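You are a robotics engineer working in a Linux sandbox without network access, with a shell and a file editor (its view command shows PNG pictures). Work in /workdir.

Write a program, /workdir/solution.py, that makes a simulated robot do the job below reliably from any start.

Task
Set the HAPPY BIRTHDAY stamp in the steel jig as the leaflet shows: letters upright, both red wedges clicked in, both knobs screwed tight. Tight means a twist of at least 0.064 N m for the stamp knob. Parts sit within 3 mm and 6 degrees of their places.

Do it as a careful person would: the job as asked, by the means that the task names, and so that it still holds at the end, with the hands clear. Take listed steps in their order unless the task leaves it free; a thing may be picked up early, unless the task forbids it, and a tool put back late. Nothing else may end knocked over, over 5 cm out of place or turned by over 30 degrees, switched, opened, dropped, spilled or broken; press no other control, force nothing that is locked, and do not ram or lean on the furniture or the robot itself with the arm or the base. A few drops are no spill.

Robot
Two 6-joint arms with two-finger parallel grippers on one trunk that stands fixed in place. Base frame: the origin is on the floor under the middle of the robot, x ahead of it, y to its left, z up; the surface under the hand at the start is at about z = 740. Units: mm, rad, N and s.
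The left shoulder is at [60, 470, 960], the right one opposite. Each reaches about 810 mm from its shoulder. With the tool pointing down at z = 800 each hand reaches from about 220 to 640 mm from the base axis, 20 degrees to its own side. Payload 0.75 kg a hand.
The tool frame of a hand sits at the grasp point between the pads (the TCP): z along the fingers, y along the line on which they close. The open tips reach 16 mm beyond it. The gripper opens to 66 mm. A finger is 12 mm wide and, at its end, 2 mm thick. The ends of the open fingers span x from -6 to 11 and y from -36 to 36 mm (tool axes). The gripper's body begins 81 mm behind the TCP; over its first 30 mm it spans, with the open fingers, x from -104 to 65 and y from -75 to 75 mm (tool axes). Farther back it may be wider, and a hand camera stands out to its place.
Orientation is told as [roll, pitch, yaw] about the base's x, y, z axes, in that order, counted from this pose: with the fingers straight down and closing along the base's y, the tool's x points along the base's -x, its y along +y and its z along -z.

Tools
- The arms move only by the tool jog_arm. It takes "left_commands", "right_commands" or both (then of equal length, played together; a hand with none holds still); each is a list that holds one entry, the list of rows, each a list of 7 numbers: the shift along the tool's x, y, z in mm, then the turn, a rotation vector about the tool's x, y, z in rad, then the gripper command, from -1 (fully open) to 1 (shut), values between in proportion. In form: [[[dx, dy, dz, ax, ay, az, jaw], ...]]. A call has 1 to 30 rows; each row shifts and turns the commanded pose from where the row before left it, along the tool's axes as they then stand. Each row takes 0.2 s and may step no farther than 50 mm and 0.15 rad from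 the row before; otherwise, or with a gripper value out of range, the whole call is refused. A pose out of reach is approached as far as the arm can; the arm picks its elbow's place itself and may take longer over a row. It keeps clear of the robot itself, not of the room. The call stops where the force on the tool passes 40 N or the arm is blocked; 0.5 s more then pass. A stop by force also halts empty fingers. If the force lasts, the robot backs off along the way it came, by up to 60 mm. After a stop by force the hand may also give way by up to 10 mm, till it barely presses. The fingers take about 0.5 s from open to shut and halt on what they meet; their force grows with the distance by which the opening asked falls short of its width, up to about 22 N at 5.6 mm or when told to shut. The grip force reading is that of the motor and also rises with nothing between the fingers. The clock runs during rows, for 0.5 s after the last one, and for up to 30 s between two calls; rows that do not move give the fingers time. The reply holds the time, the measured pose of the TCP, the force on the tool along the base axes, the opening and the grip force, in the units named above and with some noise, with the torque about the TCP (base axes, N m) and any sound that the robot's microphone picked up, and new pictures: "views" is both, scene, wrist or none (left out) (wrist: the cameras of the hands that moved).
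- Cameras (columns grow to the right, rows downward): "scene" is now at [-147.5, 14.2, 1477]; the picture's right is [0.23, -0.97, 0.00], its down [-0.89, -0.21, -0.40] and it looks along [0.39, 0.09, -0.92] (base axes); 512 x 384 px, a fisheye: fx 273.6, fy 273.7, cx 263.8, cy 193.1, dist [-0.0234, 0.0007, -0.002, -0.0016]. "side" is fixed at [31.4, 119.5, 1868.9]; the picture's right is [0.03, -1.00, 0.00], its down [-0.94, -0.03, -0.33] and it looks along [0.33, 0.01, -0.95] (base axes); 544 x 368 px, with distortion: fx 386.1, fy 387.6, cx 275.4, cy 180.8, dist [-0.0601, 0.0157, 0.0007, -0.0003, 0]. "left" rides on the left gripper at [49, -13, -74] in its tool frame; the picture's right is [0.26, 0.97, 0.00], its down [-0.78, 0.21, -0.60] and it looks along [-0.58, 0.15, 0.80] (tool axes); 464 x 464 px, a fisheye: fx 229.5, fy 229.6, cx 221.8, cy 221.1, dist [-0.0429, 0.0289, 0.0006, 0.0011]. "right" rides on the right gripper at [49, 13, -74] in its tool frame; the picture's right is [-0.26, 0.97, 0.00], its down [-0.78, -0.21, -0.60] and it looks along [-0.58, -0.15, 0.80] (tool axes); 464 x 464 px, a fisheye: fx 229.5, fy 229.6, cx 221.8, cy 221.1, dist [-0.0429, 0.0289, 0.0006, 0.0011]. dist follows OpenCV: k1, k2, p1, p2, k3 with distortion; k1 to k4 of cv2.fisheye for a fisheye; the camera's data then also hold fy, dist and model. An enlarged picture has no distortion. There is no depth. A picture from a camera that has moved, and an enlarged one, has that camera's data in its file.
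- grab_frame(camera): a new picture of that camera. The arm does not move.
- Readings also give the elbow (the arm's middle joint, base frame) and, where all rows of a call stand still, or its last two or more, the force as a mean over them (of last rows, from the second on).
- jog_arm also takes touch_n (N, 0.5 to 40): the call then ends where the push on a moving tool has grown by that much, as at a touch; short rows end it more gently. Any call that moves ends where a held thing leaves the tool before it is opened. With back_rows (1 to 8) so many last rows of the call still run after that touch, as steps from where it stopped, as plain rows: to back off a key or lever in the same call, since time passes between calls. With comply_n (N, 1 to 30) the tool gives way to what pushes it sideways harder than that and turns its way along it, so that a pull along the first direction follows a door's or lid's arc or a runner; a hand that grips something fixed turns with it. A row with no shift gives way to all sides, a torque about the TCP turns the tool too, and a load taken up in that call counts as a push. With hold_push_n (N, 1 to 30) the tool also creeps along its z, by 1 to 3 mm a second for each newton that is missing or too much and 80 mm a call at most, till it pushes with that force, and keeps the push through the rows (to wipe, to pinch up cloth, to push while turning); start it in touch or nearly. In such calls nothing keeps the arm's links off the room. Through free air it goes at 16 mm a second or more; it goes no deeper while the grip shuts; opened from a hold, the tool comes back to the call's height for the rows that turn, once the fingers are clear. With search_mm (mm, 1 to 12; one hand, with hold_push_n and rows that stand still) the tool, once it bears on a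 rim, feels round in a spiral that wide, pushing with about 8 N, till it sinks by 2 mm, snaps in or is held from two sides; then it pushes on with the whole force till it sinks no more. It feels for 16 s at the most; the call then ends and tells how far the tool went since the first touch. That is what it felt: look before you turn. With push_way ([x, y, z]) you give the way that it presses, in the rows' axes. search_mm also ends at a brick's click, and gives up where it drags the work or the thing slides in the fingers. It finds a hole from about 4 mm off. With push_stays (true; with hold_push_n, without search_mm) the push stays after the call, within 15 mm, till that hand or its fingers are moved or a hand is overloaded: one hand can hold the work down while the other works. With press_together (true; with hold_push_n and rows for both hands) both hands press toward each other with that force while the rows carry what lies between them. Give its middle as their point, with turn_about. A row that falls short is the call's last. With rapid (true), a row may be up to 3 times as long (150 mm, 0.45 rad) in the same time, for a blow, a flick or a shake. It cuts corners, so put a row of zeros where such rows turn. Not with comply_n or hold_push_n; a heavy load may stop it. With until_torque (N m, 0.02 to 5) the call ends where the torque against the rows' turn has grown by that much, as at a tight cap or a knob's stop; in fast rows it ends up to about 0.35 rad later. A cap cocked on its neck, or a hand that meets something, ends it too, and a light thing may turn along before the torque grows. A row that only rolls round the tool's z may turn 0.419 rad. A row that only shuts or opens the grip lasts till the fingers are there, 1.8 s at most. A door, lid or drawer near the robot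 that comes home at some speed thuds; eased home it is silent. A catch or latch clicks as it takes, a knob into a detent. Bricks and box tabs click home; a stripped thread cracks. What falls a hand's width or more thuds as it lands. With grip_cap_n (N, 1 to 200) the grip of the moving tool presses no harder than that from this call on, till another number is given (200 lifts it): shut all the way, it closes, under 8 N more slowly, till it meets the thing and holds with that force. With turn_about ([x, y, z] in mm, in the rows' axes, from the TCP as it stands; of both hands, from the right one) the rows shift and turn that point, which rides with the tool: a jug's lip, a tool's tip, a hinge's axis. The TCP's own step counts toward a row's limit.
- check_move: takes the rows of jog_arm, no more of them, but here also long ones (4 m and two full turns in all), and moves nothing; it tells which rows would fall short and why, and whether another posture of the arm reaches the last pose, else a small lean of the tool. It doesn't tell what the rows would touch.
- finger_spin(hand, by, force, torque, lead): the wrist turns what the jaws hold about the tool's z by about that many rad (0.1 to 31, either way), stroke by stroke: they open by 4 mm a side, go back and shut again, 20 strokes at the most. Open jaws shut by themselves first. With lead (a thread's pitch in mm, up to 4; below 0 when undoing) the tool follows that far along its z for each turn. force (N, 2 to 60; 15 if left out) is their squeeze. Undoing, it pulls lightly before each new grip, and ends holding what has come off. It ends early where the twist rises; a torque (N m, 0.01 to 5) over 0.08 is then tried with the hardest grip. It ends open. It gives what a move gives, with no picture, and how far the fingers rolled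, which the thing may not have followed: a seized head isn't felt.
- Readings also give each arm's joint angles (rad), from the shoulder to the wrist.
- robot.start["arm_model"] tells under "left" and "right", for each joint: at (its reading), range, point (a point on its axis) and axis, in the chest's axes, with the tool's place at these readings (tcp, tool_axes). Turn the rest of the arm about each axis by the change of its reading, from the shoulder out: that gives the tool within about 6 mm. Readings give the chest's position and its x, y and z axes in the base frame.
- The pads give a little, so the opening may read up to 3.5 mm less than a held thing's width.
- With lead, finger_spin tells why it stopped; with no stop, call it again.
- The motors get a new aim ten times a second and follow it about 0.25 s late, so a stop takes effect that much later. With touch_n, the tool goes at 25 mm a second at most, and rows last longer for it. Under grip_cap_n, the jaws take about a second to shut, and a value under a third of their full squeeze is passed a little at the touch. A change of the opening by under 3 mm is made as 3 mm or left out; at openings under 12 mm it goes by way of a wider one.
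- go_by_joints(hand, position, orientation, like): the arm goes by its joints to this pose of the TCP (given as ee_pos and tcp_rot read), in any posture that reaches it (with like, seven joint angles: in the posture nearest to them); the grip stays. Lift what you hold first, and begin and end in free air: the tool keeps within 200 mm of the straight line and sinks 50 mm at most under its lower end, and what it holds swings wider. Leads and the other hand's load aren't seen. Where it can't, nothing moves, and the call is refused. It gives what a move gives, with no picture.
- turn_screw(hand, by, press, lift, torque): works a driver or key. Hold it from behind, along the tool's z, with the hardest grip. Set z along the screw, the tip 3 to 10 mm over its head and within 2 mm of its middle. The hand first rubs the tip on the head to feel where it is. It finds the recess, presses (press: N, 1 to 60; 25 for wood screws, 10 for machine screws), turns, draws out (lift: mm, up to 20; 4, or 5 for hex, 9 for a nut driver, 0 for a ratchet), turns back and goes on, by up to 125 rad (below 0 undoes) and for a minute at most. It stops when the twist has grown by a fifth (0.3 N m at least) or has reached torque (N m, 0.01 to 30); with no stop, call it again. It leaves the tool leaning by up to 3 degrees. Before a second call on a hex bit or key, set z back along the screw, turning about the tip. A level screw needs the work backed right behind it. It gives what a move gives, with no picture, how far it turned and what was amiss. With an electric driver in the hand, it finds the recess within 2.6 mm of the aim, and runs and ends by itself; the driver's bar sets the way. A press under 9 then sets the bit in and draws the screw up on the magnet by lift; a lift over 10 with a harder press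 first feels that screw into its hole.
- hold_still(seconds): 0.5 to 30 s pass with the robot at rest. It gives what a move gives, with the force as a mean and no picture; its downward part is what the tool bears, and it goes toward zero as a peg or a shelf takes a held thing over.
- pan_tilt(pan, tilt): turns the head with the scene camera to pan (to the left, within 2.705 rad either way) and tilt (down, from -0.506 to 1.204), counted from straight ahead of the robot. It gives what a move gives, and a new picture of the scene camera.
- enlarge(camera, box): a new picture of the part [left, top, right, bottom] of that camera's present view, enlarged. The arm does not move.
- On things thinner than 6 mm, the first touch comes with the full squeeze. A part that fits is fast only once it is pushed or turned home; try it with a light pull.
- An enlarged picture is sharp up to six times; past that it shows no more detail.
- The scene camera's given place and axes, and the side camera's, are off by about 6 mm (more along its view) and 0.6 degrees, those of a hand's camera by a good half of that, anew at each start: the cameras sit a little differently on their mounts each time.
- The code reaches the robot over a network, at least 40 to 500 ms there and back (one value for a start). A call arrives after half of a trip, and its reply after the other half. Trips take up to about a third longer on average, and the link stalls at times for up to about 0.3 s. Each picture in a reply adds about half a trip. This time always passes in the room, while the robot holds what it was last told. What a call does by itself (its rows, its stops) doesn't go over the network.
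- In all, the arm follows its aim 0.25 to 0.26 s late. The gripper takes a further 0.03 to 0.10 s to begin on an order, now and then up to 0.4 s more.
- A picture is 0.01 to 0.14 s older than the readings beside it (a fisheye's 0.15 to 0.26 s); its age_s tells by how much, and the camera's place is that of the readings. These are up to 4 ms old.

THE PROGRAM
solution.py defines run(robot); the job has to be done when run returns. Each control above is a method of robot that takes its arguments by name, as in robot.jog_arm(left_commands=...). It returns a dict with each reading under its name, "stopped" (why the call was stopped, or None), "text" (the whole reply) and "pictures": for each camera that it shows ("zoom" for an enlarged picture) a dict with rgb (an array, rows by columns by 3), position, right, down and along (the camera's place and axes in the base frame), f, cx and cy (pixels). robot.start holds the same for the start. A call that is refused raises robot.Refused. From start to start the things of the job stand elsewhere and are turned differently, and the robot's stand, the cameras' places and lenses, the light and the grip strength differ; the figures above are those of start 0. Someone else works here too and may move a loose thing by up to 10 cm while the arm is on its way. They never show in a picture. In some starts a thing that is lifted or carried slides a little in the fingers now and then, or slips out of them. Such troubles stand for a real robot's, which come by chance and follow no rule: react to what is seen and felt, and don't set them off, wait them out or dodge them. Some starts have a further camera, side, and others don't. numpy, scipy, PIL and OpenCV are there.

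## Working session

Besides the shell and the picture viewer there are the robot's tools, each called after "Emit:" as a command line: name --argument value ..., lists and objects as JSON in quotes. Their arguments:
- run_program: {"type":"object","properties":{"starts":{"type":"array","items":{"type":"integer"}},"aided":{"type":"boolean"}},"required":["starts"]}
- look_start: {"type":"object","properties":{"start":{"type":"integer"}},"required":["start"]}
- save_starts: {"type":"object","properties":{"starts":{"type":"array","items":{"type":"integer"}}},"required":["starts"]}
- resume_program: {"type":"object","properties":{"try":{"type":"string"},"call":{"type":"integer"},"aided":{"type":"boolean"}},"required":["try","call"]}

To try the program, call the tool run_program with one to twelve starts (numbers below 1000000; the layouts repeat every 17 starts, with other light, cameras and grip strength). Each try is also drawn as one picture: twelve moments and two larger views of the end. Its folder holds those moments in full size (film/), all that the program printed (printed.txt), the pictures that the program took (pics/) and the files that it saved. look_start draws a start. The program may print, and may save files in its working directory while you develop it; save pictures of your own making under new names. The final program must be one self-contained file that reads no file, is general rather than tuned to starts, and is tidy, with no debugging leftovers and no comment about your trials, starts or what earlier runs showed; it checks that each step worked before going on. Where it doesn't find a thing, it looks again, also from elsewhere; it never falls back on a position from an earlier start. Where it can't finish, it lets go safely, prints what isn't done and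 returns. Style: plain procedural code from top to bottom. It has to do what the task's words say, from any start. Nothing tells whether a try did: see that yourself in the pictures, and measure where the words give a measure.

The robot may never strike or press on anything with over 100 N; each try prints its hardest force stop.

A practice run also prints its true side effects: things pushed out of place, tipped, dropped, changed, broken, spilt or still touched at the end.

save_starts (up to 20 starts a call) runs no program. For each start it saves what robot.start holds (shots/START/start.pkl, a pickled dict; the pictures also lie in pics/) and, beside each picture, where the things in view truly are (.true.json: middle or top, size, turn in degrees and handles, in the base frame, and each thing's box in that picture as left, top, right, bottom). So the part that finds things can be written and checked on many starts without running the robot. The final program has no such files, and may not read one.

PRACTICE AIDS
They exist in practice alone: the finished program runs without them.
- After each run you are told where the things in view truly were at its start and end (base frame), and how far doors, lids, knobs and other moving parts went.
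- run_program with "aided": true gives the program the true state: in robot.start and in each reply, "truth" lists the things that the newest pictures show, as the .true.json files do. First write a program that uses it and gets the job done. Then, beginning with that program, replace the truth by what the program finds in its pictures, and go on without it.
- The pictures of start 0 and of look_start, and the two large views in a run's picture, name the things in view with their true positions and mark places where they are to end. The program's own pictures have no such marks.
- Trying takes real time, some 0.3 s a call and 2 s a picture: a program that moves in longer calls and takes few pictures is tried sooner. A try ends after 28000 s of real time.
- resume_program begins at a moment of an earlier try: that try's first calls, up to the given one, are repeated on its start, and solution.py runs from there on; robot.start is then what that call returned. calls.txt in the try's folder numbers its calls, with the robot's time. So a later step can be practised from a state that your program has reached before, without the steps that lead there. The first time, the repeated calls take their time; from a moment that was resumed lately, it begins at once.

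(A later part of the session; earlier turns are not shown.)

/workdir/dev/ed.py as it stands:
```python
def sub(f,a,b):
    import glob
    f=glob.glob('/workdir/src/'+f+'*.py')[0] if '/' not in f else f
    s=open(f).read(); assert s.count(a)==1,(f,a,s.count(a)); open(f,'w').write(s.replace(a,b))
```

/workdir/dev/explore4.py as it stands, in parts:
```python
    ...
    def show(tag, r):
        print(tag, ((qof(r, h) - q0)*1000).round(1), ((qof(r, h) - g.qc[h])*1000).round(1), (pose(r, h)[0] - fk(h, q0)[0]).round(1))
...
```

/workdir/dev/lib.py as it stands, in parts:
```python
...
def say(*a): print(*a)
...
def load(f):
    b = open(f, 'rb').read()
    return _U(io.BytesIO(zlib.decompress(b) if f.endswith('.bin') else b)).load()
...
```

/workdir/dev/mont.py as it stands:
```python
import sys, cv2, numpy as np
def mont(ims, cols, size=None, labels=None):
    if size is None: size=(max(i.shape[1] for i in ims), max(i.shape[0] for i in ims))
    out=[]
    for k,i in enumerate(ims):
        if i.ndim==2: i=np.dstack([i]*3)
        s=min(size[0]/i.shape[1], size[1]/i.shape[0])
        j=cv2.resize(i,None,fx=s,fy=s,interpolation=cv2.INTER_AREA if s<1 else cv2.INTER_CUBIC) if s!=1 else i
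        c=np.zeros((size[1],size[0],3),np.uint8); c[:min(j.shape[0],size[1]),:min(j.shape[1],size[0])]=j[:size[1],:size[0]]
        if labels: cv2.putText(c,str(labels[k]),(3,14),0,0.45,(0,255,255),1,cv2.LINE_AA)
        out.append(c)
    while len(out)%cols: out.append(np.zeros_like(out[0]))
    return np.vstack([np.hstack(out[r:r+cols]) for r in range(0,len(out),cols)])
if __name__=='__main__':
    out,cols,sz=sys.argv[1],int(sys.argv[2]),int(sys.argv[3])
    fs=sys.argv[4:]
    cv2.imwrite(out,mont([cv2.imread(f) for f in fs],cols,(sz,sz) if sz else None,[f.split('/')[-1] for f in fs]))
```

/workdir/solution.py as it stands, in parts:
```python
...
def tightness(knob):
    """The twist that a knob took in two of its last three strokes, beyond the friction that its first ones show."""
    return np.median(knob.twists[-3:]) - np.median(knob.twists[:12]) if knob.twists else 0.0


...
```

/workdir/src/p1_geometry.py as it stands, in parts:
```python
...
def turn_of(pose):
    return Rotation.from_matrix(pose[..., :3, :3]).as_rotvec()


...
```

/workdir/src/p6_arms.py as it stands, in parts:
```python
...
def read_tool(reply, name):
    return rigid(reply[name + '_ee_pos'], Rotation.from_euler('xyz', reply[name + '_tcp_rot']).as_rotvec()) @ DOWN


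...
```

View /tmp/end.png

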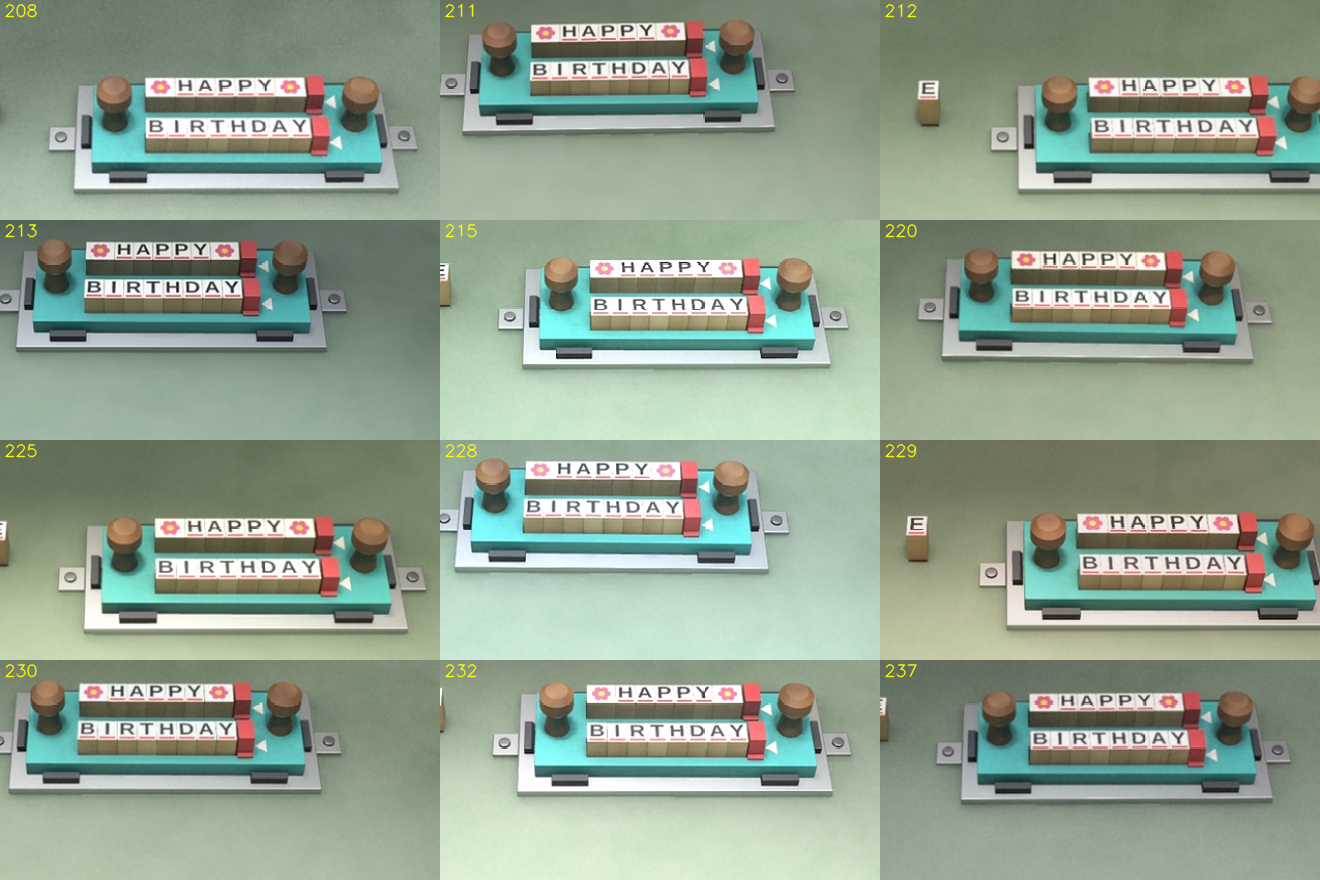

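```bash
cd /workdir && cat > dev/t_last.py <<'EOF'
exec(open('dev/lib.py').read())
import glob,re
for d in sorted(glob.glob(sys.argv[1])):
    L=pickle.load(open(d+'/log.pkl','rb')); S=open(d+'/say.txt').read().splitlines()
    st=[int(re.match(r'\[(\d+)',s).group(1)) for s in S if 'STEP' in s and ('set_knob' in s or 'restore' in s)]
    for lo,hi in zip(st,st[1:]):
        J=[l for l in L if lo<l[0]<=hi and l[1]=='jog_arm']
        out=[]
        for i,(c,name,kw,r) in enumerate(J):
            if 'until_torque' in kw:
                n='right' if 'right_commands' in kw else 'left'
                seq=[];R0=read_tool(J[i-1][3],n)
                for j in range(i-1,len(J)):
                    rr=J[j][3]
                    if rr[n+'_width']>35: break
                    T=read_tool(rr,n)
                    seq.append('%.2f@%.2f'%(-T[:3,2]@rr[n+'_moment'],turn_of(T@inv(R0))[2]*-1))
                out.append(' '.join(seq)); g=r[n+'_grasp_force']
        print(d[-3:],n[0],'grip %.0f'%g,' | '.join(out[-4:]))
EOF
python3 dev/t_last.py 'runs/045*'
```

```text
208 l grip 33 0.03@-0.00 0.04@1.59 | -0.04@0.00 0.03@1.59 | 0.02@-0.00 -0.17@1.01 0.18@1.27 0.34@1.38 | -0.01@-0.00 -0.11@0.04 0.36@0.26 0.26@0.40
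208 r grip 32 -0.08@-0.00 0.09@2.50 | -0.01@0.00 0.03@0.35 0.02@0.60 | 0.01@-0.00 -0.08@0.72 0.18@0.98 0.39@1.08 | 0.04@0.00 -0.11@0.03 0.32@0.27 0.39@0.40
211 l grip 27 -0.01@0.00 0.03@1.60 | -0.03@-0.00 0.01@1.60 | 0.01@-0.00 -0.15@0.96 0.32@1.27 0.25@1.40 | 0.04@-0.00 -0.12@0.02 0.20@0.28 0.37@0.39
211 r grip 27 0.00@-0.00 0.10@2.50 | -0.02@-0.00 0.04@2.49 | 0.06@0.00 0.14@2.50 0.18@2.60 | -0.04@-0.00 -0.15@0.15 0.33@0.46 0.22@0.61
212 r grip 32 0.01@-0.00 0.07@2.50 | 0.05@-0.00 0.07@2.50 | -0.05@0.00 -0.15@1.01 0.29@1.26 0.35@1.40 | -0.01@0.00 -0.12@0.03 0.42@0.26 0.30@0.40
212 r grip 33 0.03@0.00 0.12@2.49 0.02@2.61 | 0.01@-0.00 -0.04@0.54 0.12@0.79 | 0.10@0.00 -0.13@0.35 0.48@0.55 0.36@0.71 | -0.09@-0.00 -0.16@0.05 0.32@0.36 0.34@0.50
213 l grip 29 -0.03@-0.00 -0.01@1.80 | -0.01@0.00 0.02@1.80 | 0.02@-0.00 -0.10@1.67 0.10@1.98 | -0.00@-0.00 -0.13@0.13 0.12@0.37
213 r grip 29 -0.04@0.00 -0.00@2.50 | 0.02@0.00 -0.01@2.50 | 0.04@-0.00 -0.17@1.42 0.23@1.67 0.32@1.78 | 0.04@0.00 -0.18@0.08 0.35@0.36 0.29@0.50
215 l grip 33 -0.03@0.00 0.02@1.20 | -0.07@0.00 0.05@1.20 | 0.02@-0.00 -0.15@0.29 0.15@0.58 0.24@0.71 | 0.01@-0.00 -0.21@0.04 0.14@0.27 0.34@0.39
215 r grip 33 0.03@-0.00 0.08@2.49 | 0.01@0.00 0.03@2.50 | -0.00@-0.00 -0.14@1.60 0.25@1.87 0.24@2.00 | -0.07@-0.00 -0.12@0.13 0.22@0.37 0.35@0.49
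220 l grip 33 -0.01@0.00 0.01@1.30 | 0.00@-0.00 -0.03@1.30 | -0.03@0.00 -0.11@1.07 0.24@1.37 0.29@1.49 | 0.03@0.00 -0.18@0.03 0.36@0.26 0.25@0.41
220 r grip 33 -0.02@-0.00 0.02@2.51 | -0.01@-0.00 -0.07@2.33 0.13@2.59 0.25@2.70 | -0.00@-0.00 -0.13@0.22 0.31@0.48 0.43@0.59 | -0.05@-0.00 -0.15@0.04 0.56@0.24 0.32@0.42
225 l grip 33 -0.03@-0.00 0.00@1.59 | -0.01@-0.00 0.03@1.59 | 0.06@-0.00 -0.15@0.79 0.23@1.07 0.43@1.17 | 0.11@0.00 -0.17@0.76 0.26@1.07 0.44@1.18
225 r grip 33 -0.02@-0.00 -0.00@2.51 | 0.00@0.00 -0.03@2.50 | -0.09@0.00 -0.11@1.78 0.32@2.07 0.33@2.21 | 0.02@-0.00 -0.13@0.06 0.24@0.38 0.48@0.49
228 l grip 26 -0.03@-0.00 0.00@1.60 | -0.02@-0.00 0.03@1.60 | 0.01@-0.00 -0.12@1.16 0.17@1.48 0.33@1.58 | 0.05@-0.00 -0.15@0.04 0.12@0.28
228 r grip 26 0.01@-0.00 0.08@2.50 | -0.04@0.00 -0.02@2.50 0.09@2.81 | -0.05@0.00 -0.15@2.28 0.22@2.57 0.32@2.70 | -0.00@-0.00 -0.18@0.07 0.40@0.36 0.30@0.49
229 r grip 28 0.01@0.00 0.02@2.49 | 0.04@0.00 0.03@2.50 | -0.01@-0.00 -0.17@1.02 0.19@1.28 0.40@1.39 | -0.02@0.00 -0.16@0.03 0.47@0.26 0.34@0.41
229 r grip 27 0.04@0.00 0.10@2.50 | -0.02@-0.00 0.05@2.49 | 0.06@-0.00 0.18@2.49 0.32@2.59 | -0.02@-0.00 -0.20@0.03 0.42@0.25 0.28@0.40
230 l grip 32 -0.02@0.00 -0.01@1.80 | 0.00@-0.00 -0.03@1.79 | 0.01@0.00 -0.12@1.67 0.40@1.96 0.27@2.10 | 0.01@0.00 -0.13@0.02 0.13@0.28 0.33@0.39
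230 r grip 32 -0.00@-0.00 0.00@2.50 | 0.01@-0.00 0.08@2.50 | 0.01@0.00 -0.11@0.54 0.27@0.87 0.48@0.99 | -0.02@0.00 -0.12@0.10 0.20@0.38 0.24@0.50
232 l grip 33 -0.06@0.00 -0.01@1.10 | 0.03@-0.00 0.03@1.11 | -0.04@0.00 0.02@1.11 0.10@1.41 | -0.09@-0.00 -0.13@0.12 0.08@0.37
232 r grip 33 0.04@-0.00 0.01@2.50 | -0.05@-0.00 -0.01@2.50 | -0.03@-0.00 0.19@2.49 0.22@2.59 | 0.01@0.00 -0.11@0.06 0.16@0.37 0.37@0.48
237 l grip 25 0.01@-0.00 0.07@1.29 | 0.17@0.00 -0.13@1.05 -0.06@1.38 | -0.07@0.00 -0.16@0.05 0.13@0.27 0.16@0.40 | -0.04@0.00 -0.14@0.04 0.11@0.28
237 r grip 25 0.05@0.00 0.06@2.50 | -0.10@-0.00 -0.16@0.26 0.39@0.57 0.12@0.71 | -0.04@0.00 -0.15@0.10 0.14@0.36 0.33@0.48 | -0.01@0.00 -0.13@0.04 0.22@0.28 0.22@0.39
```

```bash
cd /workdir && cat > /tmp/e5.py <<'EOF'
exec(open('dev/ed.py').read())
sub('pc', '''    """The twist that a knob took in two of its last three strokes, beyond the friction that its first ones show."""
    return np.median(knob.twists[-3:])''', '''    """The twist that a knob took in three of its last five strokes, beyond the friction that its first ones show."""
    return np.median(knob.twists[-5:])''')
EOF
python3 /tmp/e5.py && cat src/p*.py > solution.py && python3 -c "import ast;ast.parse(open('solution.py').read())" && python3 dev/unused.py && grep -n "open(\|pickle\|truth\|say(" solution.py; wc solution.py; cat src/p4_letters.py src/p5_survey.py
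```

```text
unused top ['run']
twice []
claim unused {'free'}
unread fields []
long []
 2070 12665 99059 solution.py


# ---------------------------------------------------------------- reading a stamp's top

def bar(left, right, low, high):
    return [(left, low), (right, low), (right, high), (left, high)]


def slant(x0, y0, x1, y1, width):
    return [(x0, y0), (x0 + width, y0), (x1 + width, y1), (x1, y1)]


def bowl(right, low, high):
    angles = np.linspace(-np.pi / 2, np.pi / 2, 13)
    r, y = (high - low) / 2, (low + high) / 2
    outer = [(-5, low), *zip(right - r + r * np.cos(angles), y + r * np.sin(angles)), (-5, high)]
    inner = [(-5, low + 2.1), *zip(right - r - 0.6 + (r - 2.1) * np.cos(angles), y + (r - 2.1) * np.sin(angles)),
             (-5, high - 2.1)]
    return outer + inner[::-1]


STEM = bar(-5.3, -2.6, -4.7, 8.2)
GLYPHS = {
    'A': [slant(-6.3, -4.7, -1.6, 8.2, 2.7), slant(3.6, -4.7, -1.1, 8.2, 2.7), bar(-3.5, 3.5, -1.4, 0.6)],
    'B': [STEM, bowl(5.3, 1.0, 8.2), bowl(6.0, -4.7, 3.0)],
    'D': [STEM, bowl(6.1, -4.7, 8.2)],
    'E': [bar(-4.9, -2.2, -4.7, 8.2), bar(-4, 5.2, 6.1, 8.2), bar(-4, 4.6, 0.8, 2.9), bar(-4, 5.5, -4.7, -2.6)],
    'F': [bar(-4.4, -1.7, -4.7, 8.2), bar(-4, 5.1, 6.1, 8.2), bar(-4, 4.8, 0.0, 2.1)],
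    'H': [STEM, bar(2.8, 5.5, -4.7, 8.2), bar(-3, 3, 0.8, 3.1)],
    'I': [bar(-1.35, 1.35, -4.7, 8.2)],
    'K': [STEM, slant(-5.0, 0.2, 3.0, 8.2, 3.1), slant(3.4, -4.7, -2.3, 2.5, 3.2)],
    'L': [bar(-4.4, -1.7, -4.7, 8.2), bar(-4, 5.2, -4.7, -2.6)],
    'P': [bar(-4.9, -2.2, -4.7, 8.2), bowl(5.8, -0.1, 8.2)],
    'R': [STEM, bowl(5.6, 0.2, 8.2), slant(3.4, -4.7, 0.0, 0.8, 3.0)],
    'T': [bar(-5.5, 5.5, 6.1, 8.2), bar(-1.35, 1.35, -4.7, 8.2)],
    'Y': [bar(-1.35, 1.35, -4.7, 0.8), slant(-1.4, 0.6, -5.9, 8.2, 2.8), slant(-1.4, 0.6, 3.1, 8.2, 2.8)],
}
FLOWER = '*'
SIGNS = [*GLYPHS, FLOWER]


def top_pattern(sign):
    """The middle 15 x 19 mm of a stamp's top, a pixel to a mm with y along the rows, centred and normalised."""
    image = np.full((190, 150, 3), 240, np.uint8)
    ring = np.exp(2j * np.pi * np.arange(24) / 24)
    if sign == FLOWER:
        discs = [(petal + 3.1 * ring, (215, 70, 100)) for petal in 4.7 * ring[::4]] + [(2.9 * ring, (245, 190, 70))]
        paints = [(np.c_[disc.real, disc.imag], colour) for disc, colour in discs]
    else:
        paints = [(stroke, (35, 35, 35)) for stroke in GLYPHS[sign]] + [(bar(*np.ravel(RED_LINE)), (200, 50, 55))]
    for polygon, colour in paints:
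        cv2.fillPoly(image, [np.rint(np.array(polygon) * 160 + (1192, 1512)).astype(np.int32)], colour, shift=4)
    image = cv2.resize(cv2.GaussianBlur(image.astype(np.float32), (0, 0), 4), (15, 19), interpolation=cv2.INTER_AREA)
    image -= image.mean((0, 1))
    return image / norm(image)


PATTERNS = {sign: top_pattern(sign) for sign in SIGNS}


def likeness(view, pose, signs, reach):
    """How well each sign matches on a stamp's top, for shifts in y and x of up to reach, a mm apart."""
    x, y = np.meshgrid(np.arange(-2 * reach - 14.5, 2 * reach + 15), np.arange(-2 * reach - 18.5, 2 * reach + 19))
    pixels = project(view, carry(pose, np.stack([x / 2, y / 2, np.full_like(x, STAMP_HEIGHT)], -1)))
    image = cv2.resize(sample(view.rgb, pixels).astype(np.float32), None, fx=0.5, fy=0.5, interpolation=cv2.INTER_AREA)
    return np.array([cv2.matchTemplate(image, PATTERNS[sign], cv2.TM_CCOEFF_NORMED) for sign in signs])


def peak_of(scores):
    """The shift in x and y from the middle of a table of scores to its peak."""
    row, column = np.clip(np.unravel_index(scores.argmax(), scores.shape), 1, len(scores) - 2)
    a, b, c = np.array([scores[row, column - 1:column + 2], scores[row - 1:row + 2, column]]).T
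    nudge = np.clip(0.5 * (a - c) / (a - 2 * b + c - 1e-9), -1, 1)
    return np.array([*((column, row) + nudge - len(scores) // 2), 0])


def read_top(view, pose, reach, step):
    """Read a stamp at turns `step` degrees apart: its sign, its pose, the match, and the lead over other readings."""
    turns = np.arange(0, 360, step) * DEG
    poses = pose @ about(Z, turns)
    scores = np.array([likeness(view, trial, SIGNS, reach) for trial in poses])
    table = scores.max((2, 3))
    turn, sign = np.unravel_index(table.argmax(), table.shape)
    match = table[turn, sign]
    table[(np.cos(turns - turns[turn]) > 0.7) | (SIGNS[sign] == FLOWER), sign] = 0
    return SIGNS[sign], poses[turn] @ rigid(peak_of(scores[turn, sign])), match, match - table.max()


# ---------------------------------------------------------------- the survey by the head camera

RESTING = (2, 2, 0.3, 0.1, 0.1, 5)


def thing_of(kind, pose):
    return Record(kind=kind, pose=pose, sign=None, lead=0.0, set=False, doubtful=False, examined=False)


def middle_of(thing):
    return carry(thing.pose, thing.kind.shape.middle)


def upright(thing):
    return thing.pose[2, 2] > 0.95


def stitch(whole, tiles):
    """One view without distortion from pictures that one camera took from one place."""
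    view = Record(pose=whole.pose, focal=np.array([1000.0, 1000.0]), centre=np.array([900.0, 520.0]), fisheye=None)
    points = origin(view.pose) + 1000 * rays(view, np.stack(np.meshgrid(np.arange(1800), np.arange(900)), -1))
    view.rgb = sample(whole.rgb, project(whole, points))
    depth = np.zeros(points.shape[:2])
    for tile in tiles:
        pixels = project(tile, points)
        inside = np.minimum(pixels, np.array(tile.rgb.shape[1::-1]) - 1 - pixels).min(-1)
        view.rgb[inside > depth] = sample(tile.rgb, pixels)[inside > depth]
        depth = np.maximum(depth, inside)
    return view


def level_grid(xs, ys, height):
    x, y = np.meshgrid(xs, ys, indexing='ij')
    return np.stack([x, y, np.full(x.shape, height)], -1)


def tints_of(rgb):
    """Red and blue against green, whatever the brightness."""
    level = np.log(rgb + 8.0)
    return level[..., ::2] - level[..., 1:2]


def table_tint(views):
    tints = []
    for view in views:
        pixels = project(view, level_grid(range(300, 640, 10), range(-400, 400, 10), TABLE))
        tints.append(tints_of(sample(view.rgb, pixels))[in_picture(view, pixels, 60)])
    return np.median(np.vstack(tints), 0)


def colours_in(view):
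    """Masks of the parts' colours, judged against the table's so that the cast of light and camera drops out."""
    smooth = cv2.GaussianBlur(view.rgb.astype(np.float32), (0, 0), 1)
    red, blue = np.moveaxis(tints_of(smooth) - view.tint, -1, 0)
    hue = np.arctan2(blue - 0.15, red - 0.11) / DEG
    warm = (red > 0.13) & (np.hypot(blue - 0.15, red - 0.11) > 0.15)
    bare, glare = np.hypot(red, blue) < 0.09, smooth[..., 1] > 245
    return {'table': bare, 'teal': red < -0.13, 'red': warm & (hue > -18), 'wood': warm & (hue < -18),
            'brown': warm & (hue < -18) & (hue > -53), 'tan': warm & (hue < -53),
            'grey': np.where(glare, smooth[..., 2] > 225, ~bare & ~warm & (red > 0)), 'glare': glare}


def blobs_in(mask, least):
    """The boxes (left, top, width, height) round a mask's larger blobs, the largest first."""
    mask = cv2.morphologyEx(mask.astype(np.uint8), cv2.MORPH_OPEN, np.ones((3, 3), np.uint8))
    stats = cv2.connectedComponentsWithStats(mask)[2][1:]
    return [row[:4] for row in stats[np.argsort(-stats[:, 4])] if row[4] >= least]


def table_bounds(view):
    """The near right and the far left corner of the table top that the view shows."""
    grid = level_grid(np.arange(150, 1100, 4.0), np.arange(-850, 750, 4.0), TABLE)
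    bare = sample(colours_in(view)['table'].astype(np.uint8), project(view, grid))
    rows, columns = (np.flatnonzero(bare.mean(axis) > 0.2) for axis in (1, 0))
    return grid[rows[0], columns[0], :2], grid[rows[-1], columns[-1], :2]


def silhouette(view, solids, pose, corner=(0, 0), size=None):
    mask = np.zeros(size or view.rgb.shape[:2], np.uint8)
    for solid in solids:
        pixels = np.rint(16 * np.clip(project(view, carry(pose, solid)) - corner, -1e4, 1e4)).astype(np.int32)
        cv2.fillConvexPoly(mask, cv2.convexHull(pixels), 1, shift=4)
    return mask


def best_match(view, evidence, blob, kinds, yaws, rests=None):
    """The kind and resting pose that explain most of the picture at a blob, and how well they agree with it.

    Evidence has one layer for the part's colour and one for a stamp's top: 1 for, -1 against, 0 where unknown.
    """
    centre = blob[:2] + blob[2:] / 2
    best, most = (None, None, 0.0), 0.0
    for kind in kinds:
        for rest in kind.rests[:rests]:
            height = TABLE + carry(rest, kind.shape.middle)[2]
            spot = on_level(view, centre, height)
            half = int(kind.radius * view.focal[0] / ((spot - origin(view.pose)) @ view.pose[:3, 2])) + 8
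            span = np.maximum(blob[2:] // 2, 10)
            areas = [cv2.getRectSubPix(layer, tuple(2 * (span + half) + 1), tuple(centre)) for layer in evidence]
            for pose in rigid(spot - (height - TABLE) * Z, np.multiply.outer(yaws, Z)) @ rest:
                window = centre - half, (2 * half + 1, 2 * half + 1)
                body = silhouette(view, kind.shape.solids, pose, *window).astype(np.float32)
                shows_top = kind.name == 'stamp' and carry(inv(pose), origin(view.pose))[2] > STAMP_HEIGHT
                top = silhouette(view, [kind.shape.solids[0][1::2]] * int(shows_top), pose, *window).astype(np.float32)
                scores = sum(cv2.matchTemplate(area, pattern, cv2.TM_CCORR)
                             for area, pattern in zip(areas, (body - top, top)) if pattern.any())
                _, score, _, at = cv2.minMaxLoc(scores)
                if score > most:
                    shift = on_level(view, centre + at - span, height) - spot
                    best, most = (kind, rigid(shift) @ pose, score / body.sum()), score
    return best


def find_all(view, colours, free, kinds, least, step, most=99, legible=False):
    """The things of these kinds in the free part of a view, which is left smaller by them.

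    With legible, only stamps that stand and can be read are taken.
    """
    found, tried = [], set()
    seeds = colours[kinds[0].colour]
    own = colours['wood'] if kinds[0].colour in ('tan', 'brown') else seeds
    votes = [np.where(own, 1, np.where(colours['glare'] | colours['teal'], 0, -1)),
             np.where(own | colours['table'], -1, 1)]
    while len(found) < most:
        blobs = [blob for blob in blobs_in(seeds & free, least) if tuple(blob) not in tried]
        if not blobs:
            break
        tried.add(tuple(blobs[0]))
        evidence = [np.where(free, layer, -0.2).astype(np.float32) for layer in votes]
        kind, pose, score = best_match(view, evidence, blobs[0], kinds, np.arange(0, 360, step) * DEG, legible or None)
        thing = thing_of(kind, pose)
        if score > 0.35 and (kind.name == 'stamp' and identify(view, thing, 8, 10) or not legible):
            turns = range(0, 180, 30) if thing.sign == FLOWER else (0,)
            fits = [fit([view], thing.kind.shape, thing.pose @ about(Z, turn * DEG), RESTING) for turn in turns]
            thing.pose, share = max(fits, key=lambda result: result[1])
            if share > 0.4 or kind is not JIG:
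                claim(view, free, thing)
                found.append(thing)
    return found


def claim(view, free, thing):
    free &= cv2.dilate(silhouette(view, thing.kind.shape.solids, thing.pose), np.ones((3, 3), np.uint8)) == 0


def identify(view, stamp, reach, step):
    """Read a stamp's top if the view shows it, and keep the reading if it is the clearest so far."""
    if unit(carry(inv(stamp.pose), origin(view.pose)) - STAMP_HEIGHT * Z)[2] < 0.25:
        return False
    sign, pose, match, lead = read_top(view, stamp.pose, reach, step)
    if match > 0.72 and lead * match > stamp.lead:
        stamp.sign, stamp.lead, stamp.pose = sign, lead * match, pose
        stamp.kind = FLOWER_STAMP if sign == FLOWER else LETTER_STAMP
    return match > 0.72


def find_leaflet(view, colours):
    """The leaflet, by the teal drawing on it."""
    teal = ndimage.binary_closing(ndimage.binary_opening(colours['teal'], iterations=2), iterations=5)
    outlines = cv2.findContours(teal.astype(np.uint8), cv2.RETR_EXTERNAL, cv2.CHAIN_APPROX_SIMPLE)[0]
    for hull in sorted(map(cv2.convexHull, outlines), key=cv2.contourArea)[:-3:-1]:
        evidence = cv2.fillConvexPoly(np.full(teal.shape, -1, np.float32), hull, 1)
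        _, pose, score = best_match(view, [evidence], np.array(cv2.boundingRect(hull)), [DRAWING],
                                    np.arange(-120, -59, 3) * DEG)
        if score > 0.6:
            return thing_of(LEAFLET, fit([view], DRAWING.shape, pose, (6, 6, 1, 0.2, 0.2, 2))[0])
    raise Trouble('the leaflet is not found')


def survey(view, bounds, known):
    """All things that a view shows on the table, apart from those that are known."""
    colours, (low, high) = colours_in(view), bounds
    free = silhouette(view, [block(*zip(low + 3, high - 3), (TABLE,))], np.eye(4)) > 0
    kinds = [thing.kind for thing in known]
    things = [] if LEAFLET in kinds else [find_leaflet(view, colours)]
    for thing in known + things:
        if thing.kind not in (JIG, FRAME):
            claim(view, free, thing)
    if FRAME not in kinds:
        for frame in find_all(view, colours, free, [FRAME], 2000, 6, 1):
            arrows = carry(frame.pose, level_grid((-81, -80, -79, 79, 80, 81), (-22, -20, 20, 22), FRAME_HEIGHT))
            shine = sample(view.rgb, project(view, arrows))[..., 0]
            if shine[:3].mean() > shine[3:].mean():
                frame.pose = frame.pose @ about(Z, np.pi)
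            things.append(frame)
    things += find_all(view, colours, free, STAMPS, 80, 20, legible=True)
    things += find_all(view, colours, free, [WEDGE], 150, 12)
    things += find_all(view, colours, free, [KNOB], 150, 12)
    things += find_all(view, colours, free, STAMPS, 80, 20)
    if JIG not in kinds:
        for jig in find_all(view, colours, free, [JIG], 8000, 6, 1):
            jig.pose = jig.pose @ JIG.twins[int(jig.pose[1, 0] > 0)]
            things.append(jig)
    return things
```

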